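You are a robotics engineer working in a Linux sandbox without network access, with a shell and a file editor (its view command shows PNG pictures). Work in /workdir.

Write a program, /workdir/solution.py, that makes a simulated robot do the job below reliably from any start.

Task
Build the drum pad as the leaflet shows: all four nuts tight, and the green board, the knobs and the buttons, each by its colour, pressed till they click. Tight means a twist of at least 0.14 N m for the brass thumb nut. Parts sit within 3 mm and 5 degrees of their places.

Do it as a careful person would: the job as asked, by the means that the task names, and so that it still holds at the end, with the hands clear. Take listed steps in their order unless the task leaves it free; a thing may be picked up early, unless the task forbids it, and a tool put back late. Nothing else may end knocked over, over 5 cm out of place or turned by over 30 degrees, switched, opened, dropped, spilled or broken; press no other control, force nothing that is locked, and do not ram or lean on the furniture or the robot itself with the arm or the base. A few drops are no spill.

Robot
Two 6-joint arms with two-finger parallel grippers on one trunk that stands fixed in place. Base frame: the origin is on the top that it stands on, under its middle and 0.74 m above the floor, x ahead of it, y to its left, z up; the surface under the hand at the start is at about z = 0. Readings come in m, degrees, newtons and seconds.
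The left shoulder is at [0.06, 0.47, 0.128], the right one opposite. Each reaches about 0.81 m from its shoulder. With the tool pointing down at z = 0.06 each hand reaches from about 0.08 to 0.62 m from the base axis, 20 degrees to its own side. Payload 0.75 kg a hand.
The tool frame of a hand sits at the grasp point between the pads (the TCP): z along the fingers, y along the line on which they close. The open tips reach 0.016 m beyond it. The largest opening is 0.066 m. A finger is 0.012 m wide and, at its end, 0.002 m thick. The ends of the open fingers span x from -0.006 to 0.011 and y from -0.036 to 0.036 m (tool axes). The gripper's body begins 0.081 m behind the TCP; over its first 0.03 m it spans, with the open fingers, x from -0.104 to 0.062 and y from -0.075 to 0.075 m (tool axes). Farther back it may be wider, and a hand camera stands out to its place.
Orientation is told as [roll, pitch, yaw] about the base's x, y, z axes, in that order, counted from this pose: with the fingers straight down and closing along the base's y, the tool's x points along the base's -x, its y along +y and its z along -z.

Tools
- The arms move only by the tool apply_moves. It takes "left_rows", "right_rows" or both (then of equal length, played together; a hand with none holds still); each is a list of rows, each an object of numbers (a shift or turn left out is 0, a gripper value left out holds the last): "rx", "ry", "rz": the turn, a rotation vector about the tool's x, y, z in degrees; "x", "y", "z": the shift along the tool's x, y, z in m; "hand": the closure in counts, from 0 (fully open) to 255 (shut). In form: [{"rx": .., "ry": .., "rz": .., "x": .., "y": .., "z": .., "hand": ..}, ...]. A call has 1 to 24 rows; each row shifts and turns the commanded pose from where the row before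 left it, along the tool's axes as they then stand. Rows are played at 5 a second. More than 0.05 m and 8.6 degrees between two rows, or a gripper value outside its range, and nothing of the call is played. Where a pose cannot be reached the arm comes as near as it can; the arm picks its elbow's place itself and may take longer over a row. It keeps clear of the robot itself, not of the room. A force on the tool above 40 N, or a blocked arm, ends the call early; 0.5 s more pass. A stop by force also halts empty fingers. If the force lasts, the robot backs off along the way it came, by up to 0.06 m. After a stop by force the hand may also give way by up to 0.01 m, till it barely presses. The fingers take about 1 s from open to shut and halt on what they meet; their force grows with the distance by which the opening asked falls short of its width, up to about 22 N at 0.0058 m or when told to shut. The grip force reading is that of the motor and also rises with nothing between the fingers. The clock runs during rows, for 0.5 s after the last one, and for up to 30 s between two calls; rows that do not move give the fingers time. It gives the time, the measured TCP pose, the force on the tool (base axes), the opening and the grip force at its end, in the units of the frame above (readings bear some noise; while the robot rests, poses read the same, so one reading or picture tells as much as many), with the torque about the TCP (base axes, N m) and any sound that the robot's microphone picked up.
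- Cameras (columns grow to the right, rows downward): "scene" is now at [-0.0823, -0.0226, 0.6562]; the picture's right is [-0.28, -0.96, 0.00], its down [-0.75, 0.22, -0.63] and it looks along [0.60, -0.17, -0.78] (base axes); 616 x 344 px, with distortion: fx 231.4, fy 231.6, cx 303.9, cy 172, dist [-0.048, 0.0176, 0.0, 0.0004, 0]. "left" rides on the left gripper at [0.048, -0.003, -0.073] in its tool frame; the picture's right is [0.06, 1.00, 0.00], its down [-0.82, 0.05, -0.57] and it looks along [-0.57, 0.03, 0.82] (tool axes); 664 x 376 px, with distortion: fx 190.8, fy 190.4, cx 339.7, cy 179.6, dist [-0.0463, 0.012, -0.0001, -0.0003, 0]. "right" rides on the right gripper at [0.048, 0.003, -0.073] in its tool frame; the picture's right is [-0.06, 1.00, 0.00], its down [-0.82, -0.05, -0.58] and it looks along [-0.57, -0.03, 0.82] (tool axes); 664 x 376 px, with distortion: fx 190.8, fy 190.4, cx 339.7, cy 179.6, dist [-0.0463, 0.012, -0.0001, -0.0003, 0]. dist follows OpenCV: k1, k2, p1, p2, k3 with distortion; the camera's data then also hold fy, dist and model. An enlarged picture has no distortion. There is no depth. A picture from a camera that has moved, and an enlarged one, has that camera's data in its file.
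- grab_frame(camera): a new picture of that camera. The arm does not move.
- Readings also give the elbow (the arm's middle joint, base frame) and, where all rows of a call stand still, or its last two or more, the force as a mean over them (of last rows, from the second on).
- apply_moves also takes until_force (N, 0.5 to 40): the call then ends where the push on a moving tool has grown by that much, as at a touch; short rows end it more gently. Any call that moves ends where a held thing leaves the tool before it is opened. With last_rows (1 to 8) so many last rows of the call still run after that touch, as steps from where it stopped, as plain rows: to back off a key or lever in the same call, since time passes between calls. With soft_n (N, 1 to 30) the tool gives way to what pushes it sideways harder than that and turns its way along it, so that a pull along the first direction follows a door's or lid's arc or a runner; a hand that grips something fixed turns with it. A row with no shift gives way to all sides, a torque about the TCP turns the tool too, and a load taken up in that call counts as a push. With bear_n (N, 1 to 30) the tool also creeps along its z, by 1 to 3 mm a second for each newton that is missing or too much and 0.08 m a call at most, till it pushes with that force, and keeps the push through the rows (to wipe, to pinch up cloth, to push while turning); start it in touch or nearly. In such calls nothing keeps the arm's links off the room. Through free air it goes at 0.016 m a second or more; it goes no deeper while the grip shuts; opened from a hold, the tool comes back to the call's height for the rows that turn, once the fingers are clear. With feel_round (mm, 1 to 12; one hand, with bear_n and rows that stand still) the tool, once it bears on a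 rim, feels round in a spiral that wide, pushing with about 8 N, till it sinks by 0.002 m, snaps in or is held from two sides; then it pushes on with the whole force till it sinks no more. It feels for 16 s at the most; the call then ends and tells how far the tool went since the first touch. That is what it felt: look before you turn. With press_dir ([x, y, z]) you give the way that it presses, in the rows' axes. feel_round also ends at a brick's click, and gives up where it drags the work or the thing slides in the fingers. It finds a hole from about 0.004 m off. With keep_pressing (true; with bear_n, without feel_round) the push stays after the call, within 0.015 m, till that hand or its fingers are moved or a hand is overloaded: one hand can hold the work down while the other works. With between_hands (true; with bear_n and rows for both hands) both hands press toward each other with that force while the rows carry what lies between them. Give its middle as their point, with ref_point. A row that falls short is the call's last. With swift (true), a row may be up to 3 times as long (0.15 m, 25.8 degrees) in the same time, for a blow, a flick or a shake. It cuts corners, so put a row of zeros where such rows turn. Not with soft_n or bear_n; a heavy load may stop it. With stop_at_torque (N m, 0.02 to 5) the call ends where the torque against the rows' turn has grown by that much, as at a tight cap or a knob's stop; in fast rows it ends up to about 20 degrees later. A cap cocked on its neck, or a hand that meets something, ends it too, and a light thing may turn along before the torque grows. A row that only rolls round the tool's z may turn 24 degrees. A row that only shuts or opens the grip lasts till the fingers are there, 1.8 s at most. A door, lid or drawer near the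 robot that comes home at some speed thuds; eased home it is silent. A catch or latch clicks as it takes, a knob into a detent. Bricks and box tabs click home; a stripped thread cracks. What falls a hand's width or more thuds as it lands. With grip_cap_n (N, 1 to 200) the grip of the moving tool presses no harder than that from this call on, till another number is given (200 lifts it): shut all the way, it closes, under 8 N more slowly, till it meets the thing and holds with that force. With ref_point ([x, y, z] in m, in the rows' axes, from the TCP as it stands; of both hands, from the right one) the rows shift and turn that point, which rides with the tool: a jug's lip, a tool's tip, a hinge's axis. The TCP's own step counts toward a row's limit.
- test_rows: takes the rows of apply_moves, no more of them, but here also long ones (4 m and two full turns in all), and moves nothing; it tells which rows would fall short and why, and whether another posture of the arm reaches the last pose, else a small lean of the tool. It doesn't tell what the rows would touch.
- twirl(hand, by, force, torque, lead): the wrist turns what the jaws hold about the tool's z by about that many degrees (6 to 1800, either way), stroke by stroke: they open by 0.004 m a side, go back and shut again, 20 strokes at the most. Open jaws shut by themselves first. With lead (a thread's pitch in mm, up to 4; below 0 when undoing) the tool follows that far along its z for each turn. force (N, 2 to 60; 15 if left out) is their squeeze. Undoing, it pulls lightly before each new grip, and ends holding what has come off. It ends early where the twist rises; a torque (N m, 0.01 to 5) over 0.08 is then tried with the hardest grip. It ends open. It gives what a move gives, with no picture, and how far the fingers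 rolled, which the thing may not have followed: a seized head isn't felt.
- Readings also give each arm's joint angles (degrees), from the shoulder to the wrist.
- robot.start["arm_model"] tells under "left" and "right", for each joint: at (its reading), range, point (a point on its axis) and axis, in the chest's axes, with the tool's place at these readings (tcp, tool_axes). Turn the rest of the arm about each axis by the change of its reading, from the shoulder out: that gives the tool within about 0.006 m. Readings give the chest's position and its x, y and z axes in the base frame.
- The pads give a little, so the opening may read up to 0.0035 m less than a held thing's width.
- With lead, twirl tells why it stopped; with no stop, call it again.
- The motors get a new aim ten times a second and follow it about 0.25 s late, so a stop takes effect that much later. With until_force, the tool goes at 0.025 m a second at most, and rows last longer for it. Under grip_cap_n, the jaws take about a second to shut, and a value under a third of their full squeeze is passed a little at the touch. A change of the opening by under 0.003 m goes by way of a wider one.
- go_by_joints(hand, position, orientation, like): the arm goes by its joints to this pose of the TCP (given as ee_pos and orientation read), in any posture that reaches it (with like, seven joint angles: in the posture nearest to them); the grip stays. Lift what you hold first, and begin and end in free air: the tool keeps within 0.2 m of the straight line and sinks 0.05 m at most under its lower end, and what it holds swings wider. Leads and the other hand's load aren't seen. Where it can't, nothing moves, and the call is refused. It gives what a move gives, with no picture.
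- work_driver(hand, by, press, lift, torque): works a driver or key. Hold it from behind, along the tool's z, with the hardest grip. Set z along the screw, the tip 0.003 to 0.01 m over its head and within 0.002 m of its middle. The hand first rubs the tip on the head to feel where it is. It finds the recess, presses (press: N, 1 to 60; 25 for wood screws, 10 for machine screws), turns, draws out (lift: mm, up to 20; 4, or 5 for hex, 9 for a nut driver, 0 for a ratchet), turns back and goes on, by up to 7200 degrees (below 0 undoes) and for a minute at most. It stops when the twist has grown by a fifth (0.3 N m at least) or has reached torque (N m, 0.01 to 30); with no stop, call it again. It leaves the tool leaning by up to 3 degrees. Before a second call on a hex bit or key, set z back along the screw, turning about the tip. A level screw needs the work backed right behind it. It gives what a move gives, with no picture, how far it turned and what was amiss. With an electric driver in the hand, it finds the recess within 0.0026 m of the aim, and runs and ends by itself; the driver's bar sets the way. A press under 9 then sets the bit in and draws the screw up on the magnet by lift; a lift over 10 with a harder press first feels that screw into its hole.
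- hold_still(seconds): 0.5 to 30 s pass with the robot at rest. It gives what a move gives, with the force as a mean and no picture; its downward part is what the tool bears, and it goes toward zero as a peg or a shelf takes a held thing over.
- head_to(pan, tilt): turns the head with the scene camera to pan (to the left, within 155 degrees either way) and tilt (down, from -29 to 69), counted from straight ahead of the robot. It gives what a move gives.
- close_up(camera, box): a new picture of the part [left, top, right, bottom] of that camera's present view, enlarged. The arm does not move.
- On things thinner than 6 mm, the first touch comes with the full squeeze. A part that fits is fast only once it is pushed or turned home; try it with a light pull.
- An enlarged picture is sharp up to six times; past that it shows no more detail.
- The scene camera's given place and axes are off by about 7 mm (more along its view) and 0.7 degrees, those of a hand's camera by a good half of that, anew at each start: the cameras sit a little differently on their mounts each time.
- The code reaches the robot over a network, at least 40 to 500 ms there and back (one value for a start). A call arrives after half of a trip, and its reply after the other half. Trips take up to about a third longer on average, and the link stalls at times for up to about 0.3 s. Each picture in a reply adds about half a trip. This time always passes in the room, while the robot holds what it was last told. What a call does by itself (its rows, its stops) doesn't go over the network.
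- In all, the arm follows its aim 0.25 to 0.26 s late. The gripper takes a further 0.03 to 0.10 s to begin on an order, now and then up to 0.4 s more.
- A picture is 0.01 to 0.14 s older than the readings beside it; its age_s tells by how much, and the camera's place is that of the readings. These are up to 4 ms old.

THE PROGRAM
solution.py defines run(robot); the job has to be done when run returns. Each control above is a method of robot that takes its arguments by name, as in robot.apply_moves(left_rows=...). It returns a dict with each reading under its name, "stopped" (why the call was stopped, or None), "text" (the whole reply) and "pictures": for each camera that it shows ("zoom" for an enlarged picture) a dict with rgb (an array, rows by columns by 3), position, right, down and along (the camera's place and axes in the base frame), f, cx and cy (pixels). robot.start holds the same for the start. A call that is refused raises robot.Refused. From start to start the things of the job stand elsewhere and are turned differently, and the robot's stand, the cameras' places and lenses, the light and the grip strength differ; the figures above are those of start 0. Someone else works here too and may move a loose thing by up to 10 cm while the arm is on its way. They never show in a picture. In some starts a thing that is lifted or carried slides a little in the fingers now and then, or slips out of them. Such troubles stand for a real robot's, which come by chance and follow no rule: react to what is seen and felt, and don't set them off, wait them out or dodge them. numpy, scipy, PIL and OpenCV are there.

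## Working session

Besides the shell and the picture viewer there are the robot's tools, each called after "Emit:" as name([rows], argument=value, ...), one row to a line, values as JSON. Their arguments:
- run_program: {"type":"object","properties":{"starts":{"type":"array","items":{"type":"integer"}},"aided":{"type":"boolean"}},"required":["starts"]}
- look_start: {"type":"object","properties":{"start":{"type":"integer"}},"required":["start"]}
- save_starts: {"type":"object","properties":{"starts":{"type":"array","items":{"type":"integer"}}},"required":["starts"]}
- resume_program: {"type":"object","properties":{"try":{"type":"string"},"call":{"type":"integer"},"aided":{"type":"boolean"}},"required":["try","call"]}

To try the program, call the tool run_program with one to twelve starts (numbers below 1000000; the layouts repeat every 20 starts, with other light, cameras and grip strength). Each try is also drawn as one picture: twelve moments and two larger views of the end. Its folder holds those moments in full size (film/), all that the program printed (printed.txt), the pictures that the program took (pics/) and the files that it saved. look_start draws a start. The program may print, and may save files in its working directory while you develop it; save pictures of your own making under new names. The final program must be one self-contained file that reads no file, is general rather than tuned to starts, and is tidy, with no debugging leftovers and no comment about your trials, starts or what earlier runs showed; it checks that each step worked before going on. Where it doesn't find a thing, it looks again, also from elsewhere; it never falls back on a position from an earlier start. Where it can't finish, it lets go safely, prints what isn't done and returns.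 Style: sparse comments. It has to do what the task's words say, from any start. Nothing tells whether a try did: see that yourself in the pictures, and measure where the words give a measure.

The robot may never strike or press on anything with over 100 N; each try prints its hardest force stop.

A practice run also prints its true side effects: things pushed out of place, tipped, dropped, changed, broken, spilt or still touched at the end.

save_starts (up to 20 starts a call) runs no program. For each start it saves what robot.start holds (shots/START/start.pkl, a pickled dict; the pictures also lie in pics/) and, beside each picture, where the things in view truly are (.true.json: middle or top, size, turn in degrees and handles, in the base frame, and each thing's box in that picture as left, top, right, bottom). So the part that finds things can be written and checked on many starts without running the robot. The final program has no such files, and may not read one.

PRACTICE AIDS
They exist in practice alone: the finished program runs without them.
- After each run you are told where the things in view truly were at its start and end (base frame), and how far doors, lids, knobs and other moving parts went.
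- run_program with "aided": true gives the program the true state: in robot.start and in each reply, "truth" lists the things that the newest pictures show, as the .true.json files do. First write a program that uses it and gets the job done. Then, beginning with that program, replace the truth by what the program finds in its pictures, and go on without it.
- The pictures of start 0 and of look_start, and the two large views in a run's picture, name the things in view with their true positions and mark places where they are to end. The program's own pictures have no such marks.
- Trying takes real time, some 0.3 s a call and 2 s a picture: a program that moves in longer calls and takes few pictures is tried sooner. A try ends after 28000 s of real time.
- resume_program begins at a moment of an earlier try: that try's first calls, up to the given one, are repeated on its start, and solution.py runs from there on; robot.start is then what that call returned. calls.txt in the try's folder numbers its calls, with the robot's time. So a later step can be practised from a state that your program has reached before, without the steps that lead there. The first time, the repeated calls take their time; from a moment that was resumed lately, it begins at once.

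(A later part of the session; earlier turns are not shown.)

Emit:
run_program(starts=[172,173,174,175,176,177,178,179,180,181,162,183], aided=true)

```text
start 172: the program ran to its end; ended at 1871 s after 1140 calls; force stops 0; side effects: none; picture: runs/029_start172/film.png
truly, at the start (base frame, m): block battery middle [0.411, -0.189, 0.017], turned -77.0 degrees; small loudspeaker middle [0.405, -0.088, 0.017], turned -91.0 degrees; top plate middle [0.34, 0.282, 0.029], turned -90.0 degrees; encoder board middle [0.475, -0.18, 0.038], turned -90.0 degrees; brass thumb nut middle [0.139, 0.127, 0.007], turned 55.0 degrees; brass thumb nut middle [0.141, -0.018, 0.007], turned 27.0 degrees; brass thumb nut middle [0.195, 0.005, 0.016], turned 5.0 degrees; brass thumb nut middle [0.227, -0.06, 0.016], turned 56.0 degrees; yellow arcade button middle [0.114, -0.21, 0.014], turned -119.0 degrees; green arcade button middle [0.281, -0.095, 0.023], turned -17.0 degrees; yellow arcade button middle [0.252, -0.23, 0.023], turned -66.0 degrees; red arcade button middle [0.279, -0.183, 0.023], turned -90.0 degrees; blue arcade button middle [0.229, -0.333, 0.014], turned 125.0 degrees; red arcade button middle [0.182, -0.085, 0.023], turned -89.0 degrees; encoder knob middle [0.343, -0.125, 0.018], turned -90.0 degrees; encoder knob middle [0.324, -0.186, 0.018], turned -173.0 degrees
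truly, at the end (base frame, m): top plate middle [0.34, 0.05, 0.063], turned -90.0 degrees; brass thumb nut middle [0.405, -0.035, 0.064], turned 19.0 degrees; brass thumb nut middle [0.275, 0.135, 0.064], turned 10.0 degrees; brass thumb nut middle [0.405, 0.135, 0.064], turned -3.0 degrees; brass thumb nut middle [0.275, -0.035, 0.064], turned 49.0 degrees; yellow arcade button middle [0.334, 0.094, 0.056], turned -139.0 degrees; green arcade button middle [0.335, 0.05, 0.056], turned 26.0 degrees; yellow arcade button middle [0.335, 0.006, 0.056], turned -52.0 degrees; red arcade button middle [0.293, 0.006, 0.056], turned -91.0 degrees; blue arcade button middle [0.293, 0.05, 0.056], turned -171.0 degrees; red arcade button middle [0.292, 0.094, 0.056], turned -17.0 degrees; encoder knob middle [0.376, 0.102, 0.068], turned -60.0 degrees; encoder knob middle [0.376, -0.002, 0.068], turned -157.0 degrees; blue patch lead middle [0.345, 0.548, 0.012]; red patch lead middle [0.345, 0.508, 0.012]; orange patch lead middle [0.345, 0.588, 0.012]
back left nut: the nut slipped out
left yellow button: the yellow button slipped out
left red button: the red button slipped out
middle blue button: the blue button slipped out
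middle blue button: the fingers missed the blue button
middle blue button: the fingers missed the blue button
middle blue button: the fingers missed the blue button
right knob: the right knob didn't click
right knob: the right knob didn't click
The drum pad is built.
sim 1870 real 2793 cpu 129 calls 1140

start 173: the program ran to its end; ended at 2242 s after 1365 calls; force stops 0; side effects: none; picture: runs/029_start173/film.png
truly, at the start (base frame, m): block battery middle [0.502, -0.286, 0.017], turned -151.0 degrees; small loudspeaker middle [0.397, -0.124, 0.017], turned 5.0 degrees; top plate middle [0.34, 0.282, 0.029], turned -90.0 degrees; encoder board middle [0.475, -0.18, 0.038], turned -90.0 degrees; brass thumb nut middle [0.093, 0.097, 0.007], turned 136.0 degrees; brass thumb nut middle [0.18, 0.082, 0.016], turned -108.0 degrees; brass thumb nut middle [0.175, -0.011, 0.016], turned -87.0 degrees; brass thumb nut middle [0.212, -0.034, 0.016], turned -90.0 degrees; yellow arcade button middle [0.123, -0.16, 0.014], turned -10.0 degrees; green arcade button middle [0.279, -0.115, 0.023], turned -90.0 degrees; yellow arcade button middle [0.256, -0.334, 0.014], turned 41.0 degrees; red arcade button middle [0.275, -0.159, 0.023], turned 2.0 degrees; blue arcade button middle [0.184, -0.287, 0.023], turned 142.0 degrees; red arcade button middle [0.083, -0.043, 0.014], turned 26.0 degrees; encoder knob middle [0.333, -0.092, 0.018], turned 58.0 degrees; encoder knob middle [0.304, -0.222, 0.018], turned -49.0 degrees
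truly, at the end (base frame, m): top plate middle [0.341, 0.049, 0.063], turned -90.0 degrees; brass thumb nut middle [0.405, 0.135, 0.064], turned 156.0 degrees; brass thumb nut middle [0.405, -0.035, 0.064], turned -76.0 degrees; brass thumb nut middle [0.275, 0.135, 0.064], turned -114.0 degrees; brass thumb nut middle [0.275, -0.035, 0.064], turned -114.0 degrees; yellow arcade button middle [0.336, 0.093, 0.056], turned -89.0 degrees; green arcade button middle [0.336, 0.049, 0.056], turned -78.0 degrees; yellow arcade button middle [0.336, 0.005, 0.056], turned -84.0 degrees; red arcade button middle [0.294, 0.005, 0.056], turned 2.0 degrees; blue arcade button middle [0.294, 0.049, 0.056], turned 142.0 degrees; red arcade button middle [0.294, 0.093, 0.056], turned -67.0 degrees; encoder knob middle [0.412, 0.038, 0.069], turned 89.0 degrees; encoder knob middle [0.376, 0.102, 0.068], turned 14.0 degrees; blue patch lead middle [0.345, 0.548, 0.012]; red patch lead middle [0.345, 0.508, 0.012]; orange patch lead middle [0.345, 0.588, 0.012]
battery: the battery can't be reached
back left nut: the nut slipped out
front left nut: the front left nut isn't in its place
front left nut: the front left nut isn't in its place
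back right nut: the nut can't be reached
left yellow button: the yellow button slipped out
right red button: the red button slipped out
left knob: the knob slipped out
right knob: no knob was found
right knob: the knob can't be reached
right knob: no knob was found
right knob: the knob can't be reached
right knob: no knob was found
right knob: the knob can't be reached
right knob: no knob was found
Not done: right knob
sim 2239 real 3383 cpu 293 calls 1365

start 174: the program ran to its end; ended at 1252 s after 941 calls; force stops 0; side effects: none; picture: runs/029_start174/film.png
truly, at the start (base frame, m): block battery middle [0.364, -0.132, 0.017], turned -172.0 degrees; small loudspeaker middle [0.347, -0.26, 0.017], turned -85.0 degrees; top plate middle [0.34, 0.282, 0.029], turned -90.0 degrees; encoder board middle [0.491, -0.134, 0.038], turned 86.0 degrees; brass thumb nut middle [0.146, 0.179, 0.007], turned -96.0 degrees; brass thumb nut middle [0.211, 0.032, 0.016], turned -70.0 degrees; brass thumb nut middle [0.138, -0.08, 0.007], turned -4.0 degrees; brass thumb nut middle [0.174, -0.031, 0.016], turned 79.0 degrees; yellow arcade button middle [0.21, -0.23, 0.023], turned 110.0 degrees; green arcade button middle [0.289, -0.096, 0.023], turned -26.0 degrees; yellow arcade button middle [0.272, -0.265, 0.023], turned 171.0 degrees; red arcade button middle [0.267, -0.169, 0.023], turned -101.0 degrees; blue arcade button middle [0.111, -0.225, 0.014], turned 177.0 degrees; red arcade button middle [0.229, -0.083, 0.023], turned 169.0 degrees; encoder knob middle [0.37, -0.08, 0.018], turned -33.0 degrees; encoder knob middle [0.313, -0.169, 0.018], turned 106.0 degrees
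truly, at the end (base frame, m): block battery middle [0.309, 0.013, 0.029], turned -89.0 degrees; small loudspeaker middle [0.309, 0.091, 0.029], turned -40.0 degrees; top plate middle [0.34, 0.05, 0.063], turned -89.0 degrees; encoder board middle [0.375, 0.052, 0.049], turned 91.0 degrees; brass thumb nut middle [0.403, 0.137, 0.064], turned -121.0 degrees; brass thumb nut middle [0.273, 0.135, 0.064], turned -93.0 degrees; brass thumb nut middle [0.275, -0.035, 0.064], turned -52.0 degrees; brass thumb nut middle [0.405, -0.033, 0.064], turned 11.0 degrees; yellow arcade button middle [0.334, 0.094, 0.056], turned -177.0 degrees; green arcade button middle [0.335, 0.05, 0.057], turned 10.0 degrees; yellow arcade button middle [0.272, -0.265, 0.023], turned 172.0 degrees; red arcade button middle [0.267, -0.169, 0.023], turned -101.0 degrees; blue arcade button middle [0.111, -0.225, 0.014], turned 177.0 degrees; red arcade button middle [0.229, -0.083, 0.023], turned 169.0 degrees; encoder knob middle [0.37, -0.08, 0.018], turned -33.0 degrees; encoder knob middle [0.313, -0.169, 0.018], turned 106.0 degrees
back left nut: the nut slipped out
left yellow button: the yellow button slipped out
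middle green button: the green button slipped out
middle green button: the green button can't be reached
middle green button: the green button can't be reached
middle green button: no green button was found
middle green button: the green button can't be reached
middle green button: the green button can't be reached
middle green button: no green button was found
Not done: middle green button, right yellow button, left red button, middle blue button, right red button, left knob, right knob
sim 1251 real 2216 cpu 122 calls 941

start 175: the program ran to its end; ended at 2433 s after 1681 calls; force stops 0; side effects: none; picture: runs/029_start175/film.png
truly, at the start (base frame, m): block battery middle [0.43, -0.24, 0.017], turned -91.0 degrees; small loudspeaker middle [0.153, -0.21, 0.013], turned -74.0 degrees; top plate middle [0.34, 0.282, 0.029], turned -90.0 degrees; encoder board middle [0.475, -0.18, 0.038], turned -90.0 degrees; brass thumb nut middle [0.224, 0.166, 0.016], turned -180.0 degrees; brass thumb nut middle [0.147, 0.015, 0.007], turned -28.0 degrees; brass thumb nut middle [0.199, -0.021, 0.016], turned 120.0 degrees; brass thumb nut middle [0.074, 0.068, 0.007], turned 14.0 degrees; yellow arcade button middle [0.215, -0.183, 0.023], turned -90.0 degrees; green arcade button middle [0.243, -0.127, 0.023], turned 54.0 degrees; yellow arcade button middle [0.298, -0.278, 0.023], turned 171.0 degrees; red arcade button middle [0.263, -0.209, 0.023], turned 39.0 degrees; blue arcade button middle [0.203, -0.271, 0.023], turned 174.0 degrees; red arcade button middle [0.101, -0.12, 0.014], turned 174.0 degrees; encoder knob middle [0.315, -0.084, 0.018], turned 89.0 degrees; encoder knob middle [0.329, -0.173, 0.018], turned -40.0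 degrees
truly, at the end (base frame, m): top plate middle [0.342, 0.045, 0.063], turned -92.0 degrees; encoder board middle [0.377, 0.044, 0.049], turned -92.0 degrees; brass thumb nut middle [0.409, 0.128, 0.064], turned 157.0 degrees; brass thumb nut middle [0.403, -0.042, 0.064], turned -86.0 degrees; brass thumb nut middle [0.273, -0.037, 0.064], turned 75.0 degrees; brass thumb nut middle [0.28, 0.133, 0.064], turned 71.0 degrees; yellow arcade button middle [0.339, 0.089, 0.056], turned -97.0 degrees; green arcade button middle [0.337, 0.045, 0.056], turned 59.0 degrees; yellow arcade button middle [0.336, 0.001, 0.056], turned -175.0 degrees; red arcade button middle [0.294, 0.002, 0.056], turned 44.0 degrees; blue arcade button middle [0.295, 0.046, 0.056], turned 175.0 degrees; red arcade button middle [0.297, 0.09, 0.056], turned 154.0 degrees; encoder knob middle [0.472, 0.257, 0.018], turned 78.0 degrees; encoder knob middle [0.379, 0.096, 0.068], turned 4.0 degrees; blue patch lead middle [0.345, 0.548, 0.012]; blue t-shirt middle [0.327, -0.423, 0.034], its own corners (two of the hem, then the upper outer ends) [[0.327, -0.492, 0.002], [0.327, -0.436, 0.001], [0.421, -0.396, 0.001], [0.245, -0.483, 0.005]], the middle of its top edge [0.332, -0.332, 0.002], 21% lying open
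back left nut: the nut slipped out
left yellow button: the yellow button slipped out
middle green button: the green button slipped out
right red button: the red button slipped out
left knob: the knob slipped out
left knob: the knob slipped out
left knob: the left knob doesn't go in
left knob: the left knob doesn't go in
left knob: the left knob doesn't go in
right knob: the knob can't be reached
right knob: no knob was found
right knob: the knob can't be reached
right knob: the knob can't be reached
right knob: no knob was found
right knob: the knob can't be reached
right knob: the knob slipped out
Not done: right knob
sim 2431 real 3974 cpu 239 calls 1681

start 176: the program ran to its end; ended at 1564 s after 880 calls; force stops 0; side effects: none; picture: runs/029_start176/film.png
truly, at the start (base frame, m): block battery middle [0.265, -0.304, 0.017], turned 27.0 degrees; small loudspeaker middle [0.519, -0.027, 0.017], turned 52.0 degrees; top plate middle [0.39, 0.232, 0.029], turned -90.0 degrees; encoder board middle [0.515, -0.286, 0.037], turned -88.0 degrees; brass thumb nut middle [0.231, 0.07, 0.016], turned -57.0 degrees; brass thumb nut middle [0.179, 0.11, 0.007], turned 168.0 degrees; brass thumb nut middle [0.207, -0.021, 0.011], turned -89.0 degrees; brass thumb nut middle [0.208, -0.141, 0.011], turned -87.0 degrees; yellow arcade button middle [0.13, -0.226, 0.014], turned 101.0 degrees; green arcade button middle [0.335, -0.186, 0.023], turned 24.0 degrees; yellow arcade button middle [0.329, -0.301, 0.023], turned -90.0 degrees; red arcade button middle [0.293, -0.254, 0.023], turned -90.0 degrees; blue arcade button middle [0.282, -0.393, 0.014], turned -51.0 degrees; red arcade button middle [0.182, -0.21, 0.014], turned -172.0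 degrees; encoder knob middle [0.393, -0.175, 0.018], turned -90.0 degrees; encoder knob middle [0.403, -0.211, 0.018], turned 114.0 degrees
truly, at the end (base frame, m): block battery middle [0.359, -0.038, 0.029], turned 90.0 degrees; small loudspeaker middle [0.36, 0.04, 0.029], turned 66.0 degrees; top plate middle [0.389, -0.001, 0.063], turned -90.0 degrees; encoder board middle [0.425, 0.0, 0.049], turned -90.0 degrees; brass thumb nut middle [0.325, 0.085, 0.064], turned -88.0 degrees; brass thumb nut middle [0.455, 0.084, 0.064], turned 171.0 degrees; brass thumb nut middle [0.454, -0.086, 0.064], turned 83.0 degrees; brass thumb nut middle [0.324, -0.085, 0.064], turned -176.0 degrees; yellow arcade button middle [0.384, 0.043, 0.056], turned 74.0 degrees; green arcade button middle [0.384, -0.001, 0.057], turned 5.0 degrees; yellow arcade button middle [0.329, -0.301, 0.023], turned -90.0 degrees; red arcade button middle [0.293, -0.254, 0.023], turned -91.0 degrees; blue arcade button middle [0.282, -0.393, 0.014], turned -51.0 degrees; red arcade button middle [0.182, -0.21, 0.014], turned -172.0 degrees; encoder knob middle [0.393, -0.175, 0.018], turned -90.0 degrees; encoder knob middle [0.403, -0.211, 0.018], turned 114.0 degrees
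back left nut: the nut slipped out
middle green button: the green button slipped out
middle green button: the green button can't be reached
middle green button: the green button can't be reached
middle green button: no green button was found
middle green button: the green button can't be reached
middle green button: the green button can't be reached
middle green button: no green button was found
Not done: middle green button, right yellow button, left red button, middle blue button, right red button, left knob, right knob
sim 1560 real 2391 cpu 114 calls 880

start 177: the program ran to its end; ended at 1506 s after 934 calls; force stops 0; side effects: none; picture: runs/029_start177/film.png
truly, at the start (base frame, m): block battery middle [0.374, -0.282, 0.017], turned 179.0 degrees; small loudspeaker middle [0.545, -0.348, 0.014], turned 43.0 degrees; top plate middle [0.39, 0.232, 0.029], turned -90.0 degrees; encoder board middle [0.525, -0.23, 0.038], turned -90.0 degrees; brass thumb nut middle [0.229, 0.103, 0.016], turned 41.0 degrees; brass thumb nut middle [0.143, 0.086, 0.007], turned -161.0 degrees; brass thumb nut middle [0.191, -0.041, 0.007], turned 166.0 degrees; brass thumb nut middle [0.105, -0.021, 0.007], turned 146.0 degrees; yellow arcade button middle [0.189, -0.207, 0.014], turned 79.0 degrees; green arcade button middle [0.326, -0.187, 0.023], turned -15.0 degrees; yellow arcade button middle [0.334, -0.356, 0.014], turned -180.0 degrees; red arcade button middle [0.329, -0.233, 0.023], turned -90.0 degrees; blue arcade button middle [0.108, -0.278, 0.014], turned -5.0 degrees; red arcade button middle [0.166, -0.151, 0.014], turned -164.0 degrees; encoder knob middle [0.388, -0.136, 0.018], turned -99.0 degrees; encoder knob middle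 [0.393, -0.245, 0.018], turned -90.0 degrees
truly, at the end (base frame, m): block battery middle [0.359, -0.038, 0.029], turned -90.0 degrees; small loudspeaker middle [0.36, 0.041, 0.029], turned -164.0 degrees; top plate middle [0.389, 0.0, 0.063], turned -89.0 degrees; encoder board middle [0.425, 0.0, 0.049], turned -90.0 degrees; brass thumb nut middle [0.454, 0.085, 0.064], turned 19.0 degrees; brass thumb nut middle [0.324, 0.085, 0.064], turned 40.0 degrees; brass thumb nut middle [0.324, -0.085, 0.064], turned 111.0 degrees; brass thumb nut middle [0.454, -0.085, 0.064], turned -100.0 degrees; yellow arcade button middle [0.384, 0.044, 0.056], turned 62.0 degrees; green arcade button middle [0.384, 0.0, 0.056], turned -30.0 degrees; yellow arcade button middle [0.456, -0.119, 0.023], turned -20.0 degrees; red arcade button middle [0.329, -0.233, 0.023], turned -90.0 degrees; blue arcade button middle [0.108, -0.278, 0.014], turned -5.0 degrees; red arcade button middle [0.166, -0.151, 0.014], turned -164.0 degrees; encoder knob middle [0.388, -0.136, 0.018], turned -99.0 degrees; encoder knob middle [0.393, -0.245, 0.018], turned -90.0 degrees
back left nut: the nut slipped out
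back right nut: the back right nut isn't in its place
back right nut: the back right nut isn't in its place
right yellow button: the yellow button slipped out
right yellow button: the yellow button can't be reached
right yellow button: no yellow button was found
right yellow button: the yellow button can't be reached
right yellow button: no yellow button was found
right yellow button: the yellow button can't be reached
right yellow button: the yellow button can't be reached
Not done: right yellow button, left red button, middle blue button, right red button, left knob, right knob
sim 1503 real 2441 cpu 128 calls 934

start 178: the program ran to its end; ended at 1706 s after 1152 calls; force stops 0; side effects: none; picture: runs/029_start178/film.png
truly, at the start (base frame, m): block battery middle [0.47, -0.102, 0.017], turned 87.0 degrees; small loudspeaker middle [0.466, -0.001, 0.017], turned -24.0 degrees; top plate middle [0.34, 0.232, 0.029], turned -90.0 degrees; encoder board middle [0.475, -0.23, 0.038], turned -90.0 degrees; brass thumb nut middle [0.099, 0.089, 0.007], turned -127.0 degrees; brass thumb nut middle [0.144, 0.073, 0.007], turned -156.0 degrees; brass thumb nut middle [0.148, -0.019, 0.007], turned -175.0 degrees; brass thumb nut middle [0.177, -0.082, 0.016], turned 139.0 degrees; yellow arcade button middle [0.118, -0.223, 0.014], turned 98.0 degrees; green arcade button middle [0.25, -0.163, 0.023], turned -105.0 degrees; yellow arcade button middle [0.279, -0.301, 0.023], turned -90.0 degrees; red arcade button middle [0.304, -0.254, 0.023], turned -126.0 degrees; blue arcade button middle [0.122, -0.285, 0.014], turned 153.0 degrees; red arcade button middle [0.118, -0.133, 0.014], turned 9.0 degrees; encoder knob middle [0.344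, -0.134, 0.018], turned 21.0 degrees; encoder knob middle [0.351, -0.232, 0.018], turned 13.0 degrees
truly, at the end (base frame, m): top plate middle [0.339, 0.0, 0.063], turned -89.0 degrees; brass thumb nut middle [0.404, 0.086, 0.064], turned 15.0 degrees; brass thumb nut middle [0.274, 0.085, 0.064], turned 172.0 degrees; brass thumb nut middle [0.405, -0.084, 0.064], turned 124.0 degrees; brass thumb nut middle [0.275, -0.085, 0.064], turned 107.0 degrees; yellow arcade button middle [0.333, 0.044, 0.056], turned -28.0 degrees; green arcade button middle [0.334, 0.0, 0.056], turned -132.0 degrees; yellow arcade button middle [0.335, -0.044, 0.056], turned -61.0 degrees; red arcade button middle [0.293, -0.045, 0.056], turned -113.0 degrees; blue arcade button middle [0.292, -0.001, 0.056], turned -86.0 degrees; red arcade button middle [0.291, 0.043, 0.056], turned -6.0 degrees; encoder knob middle [0.375, 0.052, 0.068], turned -3.0 degrees; encoder knob middle [0.376, -0.052, 0.068], turned 33.0 degrees; blue t-shirt middle [0.322, -0.468, 0.025], its own corners (two of the hem, then the upper outer ends) [[0.327, -0.543, 0.002], [0.327, -0.487, 0.002], [0.421, -0.446, 0.001], [0.245, -0.533, 0.005]], the middle of its top edge [0.335, -0.378, 0.002], 21% lying open; orange patch lead middle [0.345, 0.538, 0.012]; purple patch lead middle [0.345, 0.578, 0.012]
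back left nut: the nut slipped out
back left nut: the back left nut doesn't go in
front right nut: the hand has drifted off the nut
left yellow button: the yellow button slipped out
left red button: the red button slipped out
middle blue button: the blue button slipped out
left knob: the knob slipped out
right knob: the knob slipped out
The drum pad is built.
sim 1706 real 2823 cpu 106 calls 1152

start 179: the program ran to its end; ended at 1565 s after 1090 calls; force stops 0; side effects: none; picture: runs/029_start179/film.png
truly, at the start (base frame, m): block battery middle [0.525, -0.338, 0.017], turned 137.0 degrees; small loudspeaker middle [0.63, -0.272, 0.008], turned -46.0 degrees; top plate middle [0.39, 0.232, 0.029], turned -90.0 degrees; encoder board middle [0.525, -0.23, 0.038], turned -90.0 degrees; brass thumb nut middle [0.202, 0.133, 0.007], turned 85.0 degrees; brass thumb nut middle [0.212, 0.02, 0.01], turned -94.0 degrees; brass thumb nut middle [0.149, -0.001, 0.007], turned -53.0 degrees; brass thumb nut middle [0.208, -0.029, 0.007], turned -179.0 degrees; yellow arcade button middle [0.147, -0.234, 0.014], turned -88.0 degrees; green arcade button middle [0.352, -0.163, 0.023], turned 95.0 degrees; yellow arcade button middle [0.281, -0.318, 0.023], turned -59.0 degrees; red arcade button middle [0.329, -0.233, 0.023], turned -90.0 degrees; blue arcade button middle [0.248, -0.4, 0.014], turned 128.0 degrees; red arcade button middle [0.23, -0.199, 0.023], turned 175.0 degrees; encoder knob middle [0.411, -0.198, 0.018], turned -57.0 degrees; encoder knob middle [0.417, -0.272, 0.018], turned 88.0 degrees
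truly, at the end (base frame, m): block battery middle [0.358, -0.037, 0.029], turned -90.0 degrees; top plate middle [0.388, 0.001, 0.063], turned -89.0 degrees; encoder board middle [0.423, 0.001, 0.049], turned -90.0 degrees; brass thumb nut middle [0.452, 0.086, 0.064], turned 26.0 degrees; brass thumb nut middle [0.322, 0.086, 0.064], turned -112.0 degrees; brass thumb nut middle [0.453, -0.084, 0.064], turned -138.0 degrees; brass thumb nut middle [0.323, -0.084, 0.064], turned -167.0 degrees; yellow arcade button middle [0.383, 0.045, 0.056], turned 60.0 degrees; green arcade button middle [0.383, 0.001, 0.056], turned 74.0 degrees; yellow arcade button middle [0.384, -0.043, 0.056], turned -42.0 degrees; red arcade button middle [0.329, -0.233, 0.023], turned -90.0 degrees; blue arcade button middle [0.341, 0.001, 0.057], turned 154.0 degrees; red arcade button middle [0.341, 0.044, 0.056], turned 170.0 degrees; encoder knob middle [0.411, -0.198, 0.018], turned -57.0 degrees; encoder knob middle [0.417, -0.272, 0.018], turned 88.0 degrees; blue t-shirt middle [0.377, -0.473, 0.034], its own corners (two of the hem, then the upper outer ends) [[0.377, -0.542, 0.002], [0.377, -0.486, 0.001], [0.471, -0.446, 0.001], [0.295, -0.533, 0.005]], the middle of its top edge [0.382, -0.382, 0.002], 21% lying open
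front left nut: the nut slipped out
left yellow button: the yellow button slipped out
middle green button: the green button slipped out
left red button: the red button slipped out
middle blue button: the blue button slipped out
middle blue button: the blue button can't be reached
middle blue button: the blue button can't be reached
middle blue button: no blue button was found
middle blue button: the blue button can't be reached
middle blue button: the blue button can't be reached
middle blue button: no blue button was found
Not done: middle blue button, right red button, left knob, right knob
sim 1563 real 2478 cpu 133 calls 1090

start 180: the program ran to its end; ended at 1567 s after 1109 calls; force stops 0; side effects: none; picture: runs/029_start180/film.png
truly, at the start (base frame, m): block battery middle [0.54, -0.119, 0.017], turned 85.0 degrees; small loudspeaker middle [0.43, -0.215, 0.017], turned 41.0 degrees; top plate middle [0.39, 0.182, 0.029], turned -90.0 degrees; encoder board middle [0.525, -0.28, 0.038], turned -90.0 degrees; brass thumb nut middle [0.226, 0.07, 0.016], turned -115.0 degrees; brass thumb nut middle [0.213, -0.046, 0.01], turned 124.0 degrees; brass thumb nut middle [0.206, -0.098, 0.007], turned 29.0 degrees; brass thumb nut middle [0.26, -0.151, 0.016], turned -90.0 degrees; yellow arcade button middle [0.28, -0.264, 0.023], turned 2.0 degrees; green arcade button middle [0.329, -0.236, 0.023], turned 130.0 degrees; yellow arcade button middle [0.335, -0.385, 0.023], turned -18.0 degrees; red arcade button middle [0.329, -0.283, 0.023], turned -90.0 degrees; blue arcade button middle [0.261, -0.34, 0.023], turned -135.0 degrees; red arcade button middle [0.143, -0.109, 0.014], turned 98.0 degrees; encoder knob middle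 [0.375, -0.189, 0.018], turned 14.0 degrees; encoder knob middle [0.392, -0.318, 0.018], turned -20.0 degrees
truly, at the end (base frame, m): top plate middle [0.389, -0.049, 0.063], turned -89.0 degrees; encoder board middle [0.426, -0.049, 0.049], turned -90.0 degrees; brass thumb nut middle [0.454, 0.036, 0.064], turned -130.0 degrees; brass thumb nut middle [0.324, 0.035, 0.064], turned -71.0 degrees; brass thumb nut middle [0.455, -0.134, 0.064], turned 7.0 degrees; brass thumb nut middle [0.325, -0.135, 0.064], turned -115.0 degrees; yellow arcade button middle [0.384, -0.093, 0.056], turned 1.0 degrees; green arcade button middle [0.384, -0.049, 0.056], turned 87.0 degrees; yellow arcade button middle [0.383, -0.005, 0.056], turned 17.0 degrees; red arcade button middle [0.341, -0.006, 0.056], turned 35.0 degrees; blue arcade button middle [0.342, -0.05, 0.056], turned -115.0 degrees; red arcade button middle [0.342, -0.094, 0.056], turned 40.0 degrees; encoder knob middle [0.443, 0.0, 0.066], turned 28.0 degrees; encoder knob middle [0.425, -0.012, 0.066], turned -19.0 degrees; blue t-shirt middle [0.377, -0.523, 0.034], its own corners (two of the hem, then the upper outer ends) [[0.377, -0.592, 0.002], [0.377, -0.536, 0.001], [0.471, -0.496, 0.001], [0.295, -0.583, 0.005]], the middle of its top edge [0.382, -0.432, 0.002], 21% lying open; purple patch plug middle [0.262, 0.528, 0.014], turned -90.0 degrees
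front left nut: the nut slipped out
middle green button: the green button slipped out
left red button: the red button slipped out
middle blue button: the blue button slipped out
left knob: the knob can't be held level
left knob: the knob slipped out
left knob: the left knob isn't in its place
left knob: the green board can't be reached
left knob: the green board can't be reached
left knob: the green board can't be reached
left knob: the green board can't be reached
Not done: green board, left knob, right knob
sim 1545 real 2599 cpu 109 calls 1109

start 181: the program ran to its end; ended at 1282 s after 899 calls; force stops 0; side effects: none; picture: runs/029_start181/film.png
truly, at the start (base frame, m): block battery middle [0.34, -0.256, 0.017], turned 164.0 degrees; small loudspeaker middle [0.48, -0.089, 0.017], turned 20.0 degrees; top plate middle [0.34, 0.282, 0.029], turned -90.0 degrees; encoder board middle [0.511, -0.22, 0.034], turned -31.0 degrees; brass thumb nut middle [0.221, 0.118, 0.016], turned -63.0 degrees; brass thumb nut middle [0.124, 0.045, 0.007], turned -102.0 degrees; brass thumb nut middle [0.212, 0.022, 0.016], turned -90.0 degrees; brass thumb nut middle [0.143, -0.03, 0.007], turned -25.0 degrees; yellow arcade button middle [0.21, -0.15, 0.023], turned 57.0 degrees; green arcade button middle [0.3, -0.134, 0.023], turned -99.0 degrees; yellow arcade button middle [0.279, -0.251, 0.023], turned -90.0 degrees; red arcade button middle [0.279, -0.183, 0.023], turned -90.0 degrees; blue arcade button middle [0.233, -0.272, 0.023], turned 162.0 degrees; red arcade button middle [0.089, -0.128, 0.014], turned -156.0 degrees; encoder knob middle [0.371, -0.098, 0.018], turned -122.0 degrees; encoder knob middle [0.326, -0.199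, 0.018], turned 101.0 degrees
truly, at the end (base frame, m): block battery middle [0.31, 0.012, 0.029], turned -90.0 degrees; small loudspeaker middle [0.309, 0.09, 0.029], turned 67.0 degrees; top plate middle [0.34, 0.05, 0.063], turned -90.0 degrees; encoder board middle [0.375, 0.05, 0.049], turned -90.0 degrees; brass thumb nut middle [0.405, 0.135, 0.064], turned -63.0 degrees; brass thumb nut middle [0.275, 0.135, 0.064], turned -105.0 degrees; brass thumb nut middle [0.404, -0.035, 0.064], turned -123.0 degrees; brass thumb nut middle [0.274, -0.035, 0.064], turned -25.0 degrees; yellow arcade button middle [0.335, 0.094, 0.056], turned 65.0 degrees; green arcade button middle [0.335, 0.049, 0.057], turned -114.0 degrees; yellow arcade button middle [0.279, -0.251, 0.023], turned -90.0 degrees; red arcade button middle [0.279, -0.183, 0.023], turned -90.0 degrees; blue arcade button middle [0.233, -0.272, 0.023], turned 162.0 degrees; red arcade button middle [0.089, -0.128, 0.014], turned -156.0 degrees; encoder knob middle [0.371, -0.098, 0.018], turned -122.0 degrees; encoder knob middle [0.326, -0.199, 0.018], turned 101.0 degrees
loudspeaker: the loudspeaker isn't in its place
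back left nut: the nut slipped out
left yellow button: the yellow button slipped out
middle green button: the green button slipped out
middle green button: the green button can't be reached
middle green button: the green button can't be reached
middle green button: no green button was found
middle green button: the green button can't be reached
middle green button: the green button can't be reached
middle green button: no green button was found
Not done: middle green button, right yellow button, left red button, middle blue button, right red button, left knob, right knob
sim 1281 real 2157 cpu 112 calls 899

start 162: the program ran to its end; ended at 2179 s after 1278 calls; force stops 1, the hardest at 40 N; side effects: none; picture: runs/029_start162/film.png
truly, at the start (base frame, m): block battery middle [0.577, -0.211, 0.008], turned -179.0 degrees; small loudspeaker middle [0.407, -0.094, 0.017], turned 53.0 degrees; top plate middle [0.34, 0.282, 0.029], turned -90.0 degrees; encoder board middle [0.475, -0.18, 0.038], turned -90.0 degrees; brass thumb nut middle [0.128, 0.128, 0.007], turned 83.0 degrees; brass thumb nut middle [0.141, 0.048, 0.007], turned -128.0 degrees; brass thumb nut middle [0.226, 0.0, 0.016], turned -5.0 degrees; brass thumb nut middle [0.209, -0.063, 0.016], turned 44.0 degrees; yellow arcade button middle [0.198, -0.222, 0.023], turned 28.0 degrees; green arcade button middle [0.285, -0.084, 0.023], turned 28.0 degrees; yellow arcade button middle [0.279, -0.251, 0.023], turned -90.0 degrees; red arcade button middle [0.279, -0.183, 0.023], turned -90.0 degrees; blue arcade button middle [0.209, -0.285, 0.023], turned -63.0 degrees; red arcade button middle [0.124, -0.16, 0.014], turned 9.0 degrees; encoder knob middle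 [0.343, -0.125, 0.018], turned -90.0 degrees; encoder knob middle [0.362, -0.212, 0.018], turned 60.0 degrees
truly, at the end (base frame, m): top plate middle [0.279, -0.055, 0.063], turned -99.0 degrees; encoder board middle [0.315, -0.061, 0.049], turned -99.0 degrees; brass thumb nut middle [0.356, 0.019, 0.064], turned 102.0 degrees; brass thumb nut middle [0.228, 0.039, 0.064], turned -143.0 degrees; brass thumb nut middle [0.33, -0.149, 0.064], turned -38.0 degrees; brass thumb nut middle [0.202, -0.129, 0.064], turned 24.0 degrees; yellow arcade button middle [0.28, -0.011, 0.056], turned -126.0 degrees; green arcade button middle [0.274, -0.055, 0.056], turned -9.0 degrees; yellow arcade button middle [0.267, -0.098, 0.056], turned -86.0 degrees; red arcade button middle [0.225, -0.092, 0.056], turned -98.0 degrees; blue arcade button middle [0.232, -0.048, 0.056], turned 149.0 degrees; red arcade button middle [0.239, -0.005, 0.056], turned -163.0 degrees; encoder knob middle [0.273, -0.123, 0.068], turned -55.0 degrees; encoder knob middle [0.376, 0.123, 0.018], turned 28.0 degrees; blue patch lead middle [0.345, 0.548, 0.012]; red patch lead middle [0.345, 0.508, 0.012]
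loudspeaker: the loudspeaker isn't in its place
back left nut: the nut slipped out
left yellow button: the yellow button slipped out
middle green button: the green button slipped out
left red button: the red button slipped out
middle blue button: the blue button slipped out
left knob: the knob slipped out
left knob: the knob slipped out
left knob: the right arm met something
left knob: the left knob isn't in its place
left knob: the knob can't be reached
left knob: the knob slipped out
left knob: no knob was found
Not done: left knob, right knob
sim 2173 real 3371 cpu 238 calls 1278

start 183: the program ran to its end; ended at 1513 s after 998 calls; force stops 0; side effects: none; picture: runs/029_start183/film.png
truly, at the start (base frame, m): block battery middle [0.1, -0.176, 0.008], turned 74.0 degrees; small loudspeaker middle [0.405, -0.318, 0.017], turned -106.0 degrees; top plate middle [0.39, 0.232, 0.029], turned -90.0 degrees; encoder board middle [0.507, -0.217, 0.038], turned 87.0 degrees; brass thumb nut middle [0.169, 0.05, 0.007], turned -84.0 degrees; brass thumb nut middle [0.262, 0.028, 0.016], turned -90.0 degrees; brass thumb nut middle [0.162, 0.007, 0.007], turned -129.0 degrees; brass thumb nut middle [0.188, -0.088, 0.007], turned 63.0 degrees; yellow arcade button middle [0.259, -0.217, 0.023], turned -82.0 degrees; green arcade button middle [0.315, -0.173, 0.023], turned -95.0 degrees; yellow arcade button middle [0.329, -0.301, 0.023], turned -90.0 degrees; red arcade button middle [0.329, -0.233, 0.023], turned -90.0 degrees; blue arcade button middle [0.268, -0.283, 0.023], turned -177.0 degrees; red arcade button middle [0.245, -0.155, 0.023], turned 38.0 degrees; encoder knob middle [0.43, -0.147, 0.018], turned 140.0 degrees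; encoder knob middle [0.432, -0.209, 0.018], turned 140.0 degrees
truly, at the end (base frame, m): block battery middle [0.359, -0.036, 0.029], turned 92.0 degrees; small loudspeaker middle [0.357, 0.042, 0.029], turned -88.0 degrees; top plate middle [0.389, 0.002, 0.063], turned -89.0 degrees; encoder board middle [0.424, 0.003, 0.049], turned 91.0 degrees; brass thumb nut middle [0.321, 0.085, 0.064], turned -97.0 degrees; brass thumb nut middle [0.451, 0.088, 0.064], turned -128.0 degrees; brass thumb nut middle [0.325, -0.085, 0.064], turned -166.0 degrees; yellow arcade button middle [0.259, -0.217, 0.023], turned -82.0 degrees; green arcade button middle [0.315, -0.173, 0.023], turned -95.0 degrees; yellow arcade button middle [0.329, -0.301, 0.023], turned -90.0 degrees; red arcade button middle [0.329, -0.233, 0.023], turned -90.0 degrees; blue arcade button middle [0.268, -0.283, 0.023], turned -177.0 degrees; red arcade button middle [0.245, -0.155, 0.023], turned 38.0 degrees; encoder knob middle [0.43, -0.147, 0.018], turned 140.0 degrees; encoder knob middle [0.432, -0.209, 0.018], turned 139.0 degrees; blue t-shirt middle [0.377, -0.473, 0.034], its own corners (two of the hem, then the upper outer ends) [[0.377, -0.542, 0.002], [0.377, -0.486, 0.001], [0.471, -0.446, 0.001], [0.295, -0.533, 0.005]], the middle of its top edge [0.382, -0.382, 0.002], 21% lying open
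back left nut: the nut slipped out
back left nut: the back left nut isn't in its place
back left nut: the nut can't be held level
back right nut: the nut can't be reached
back right nut: the fingers missed the nut
back right nut: no nut was found
back right nut: the fingers missed the nut
back right nut: the nut can't be reached
back right nut: no nut was found
back right nut: the nut can't be reached
Not done: back right nut, left yellow button, middle green button, right yellow button, left red button, middle blue button, right red button, left knob, right knob
sim 1511 real 2522 cpu 294 calls 998
```

```bash
cd /workdir; ls; ls tmp | head -80; wc -l src/*.py; ls runs | tail -14
```

```text
__pycache__
build.py
dbg.py
dev.py
exp
mont.py
pics
runs
shots
solution.py
src
start0
tmp
D.json
F0.pkl
F1.pkl
F10.pkl
F11.pkl
F12.pkl
F13.pkl
F14.pkl
F15.pkl
F16.pkl
F17.pkl
F2.pkl
F3.pkl
F4.pkl
F5.pkl
F6.pkl
F7.pkl
F8.pkl
F9.pkl
R.pkl
__pycache__
a.png
an.py
an2.py
an3.py
an4.py
arm.pkl
b.png
b1.py
ba.py
bat.py
bat2.py
c1.py
c2.py
c3.py
cap
casepics.pkl
cases.py
col.py
d1.py
d2.py
d3.py
d4.py
d5.py
d6.py
data.py
drops.txt
e1.py
e2.py
e3.py
e4.py
e5.py
e6.py
ed.py
ex_button.pkl
ex_knob.pkl
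ex_nut.pkl
ex_speaker.pkl
fing.py
h1.py
h2.py
h3.py
h4.py
h5.py
h6.py
inside.py
kin.py
l.py
leaf.py
m.py
mock.py
mock.txt
mock2.txt
model.py
mv.py
nutpics.pkl
o1.txt
o2.txt
p1.py
p2.py
   207 src/a_geom.py
   211 src/b_edges.py
    57 src/c_kin.py
    86 src/d_kit.py
   153 src/e_parts.py
   118 src/f_bench.py
   395 src/g_arm.py
    81 src/h_head.py
   210 src/i_find.py
   172 src/j_plan.py
   107 src/j_wrench.py
   369 src/k_job.py
  2166 total
028_start170
028_start171
029_start162
029_start172
029_start173
029_start174
029_start175
029_start176
029_start177
029_start178
029_start179
029_start180
029_start181
029_start183
```

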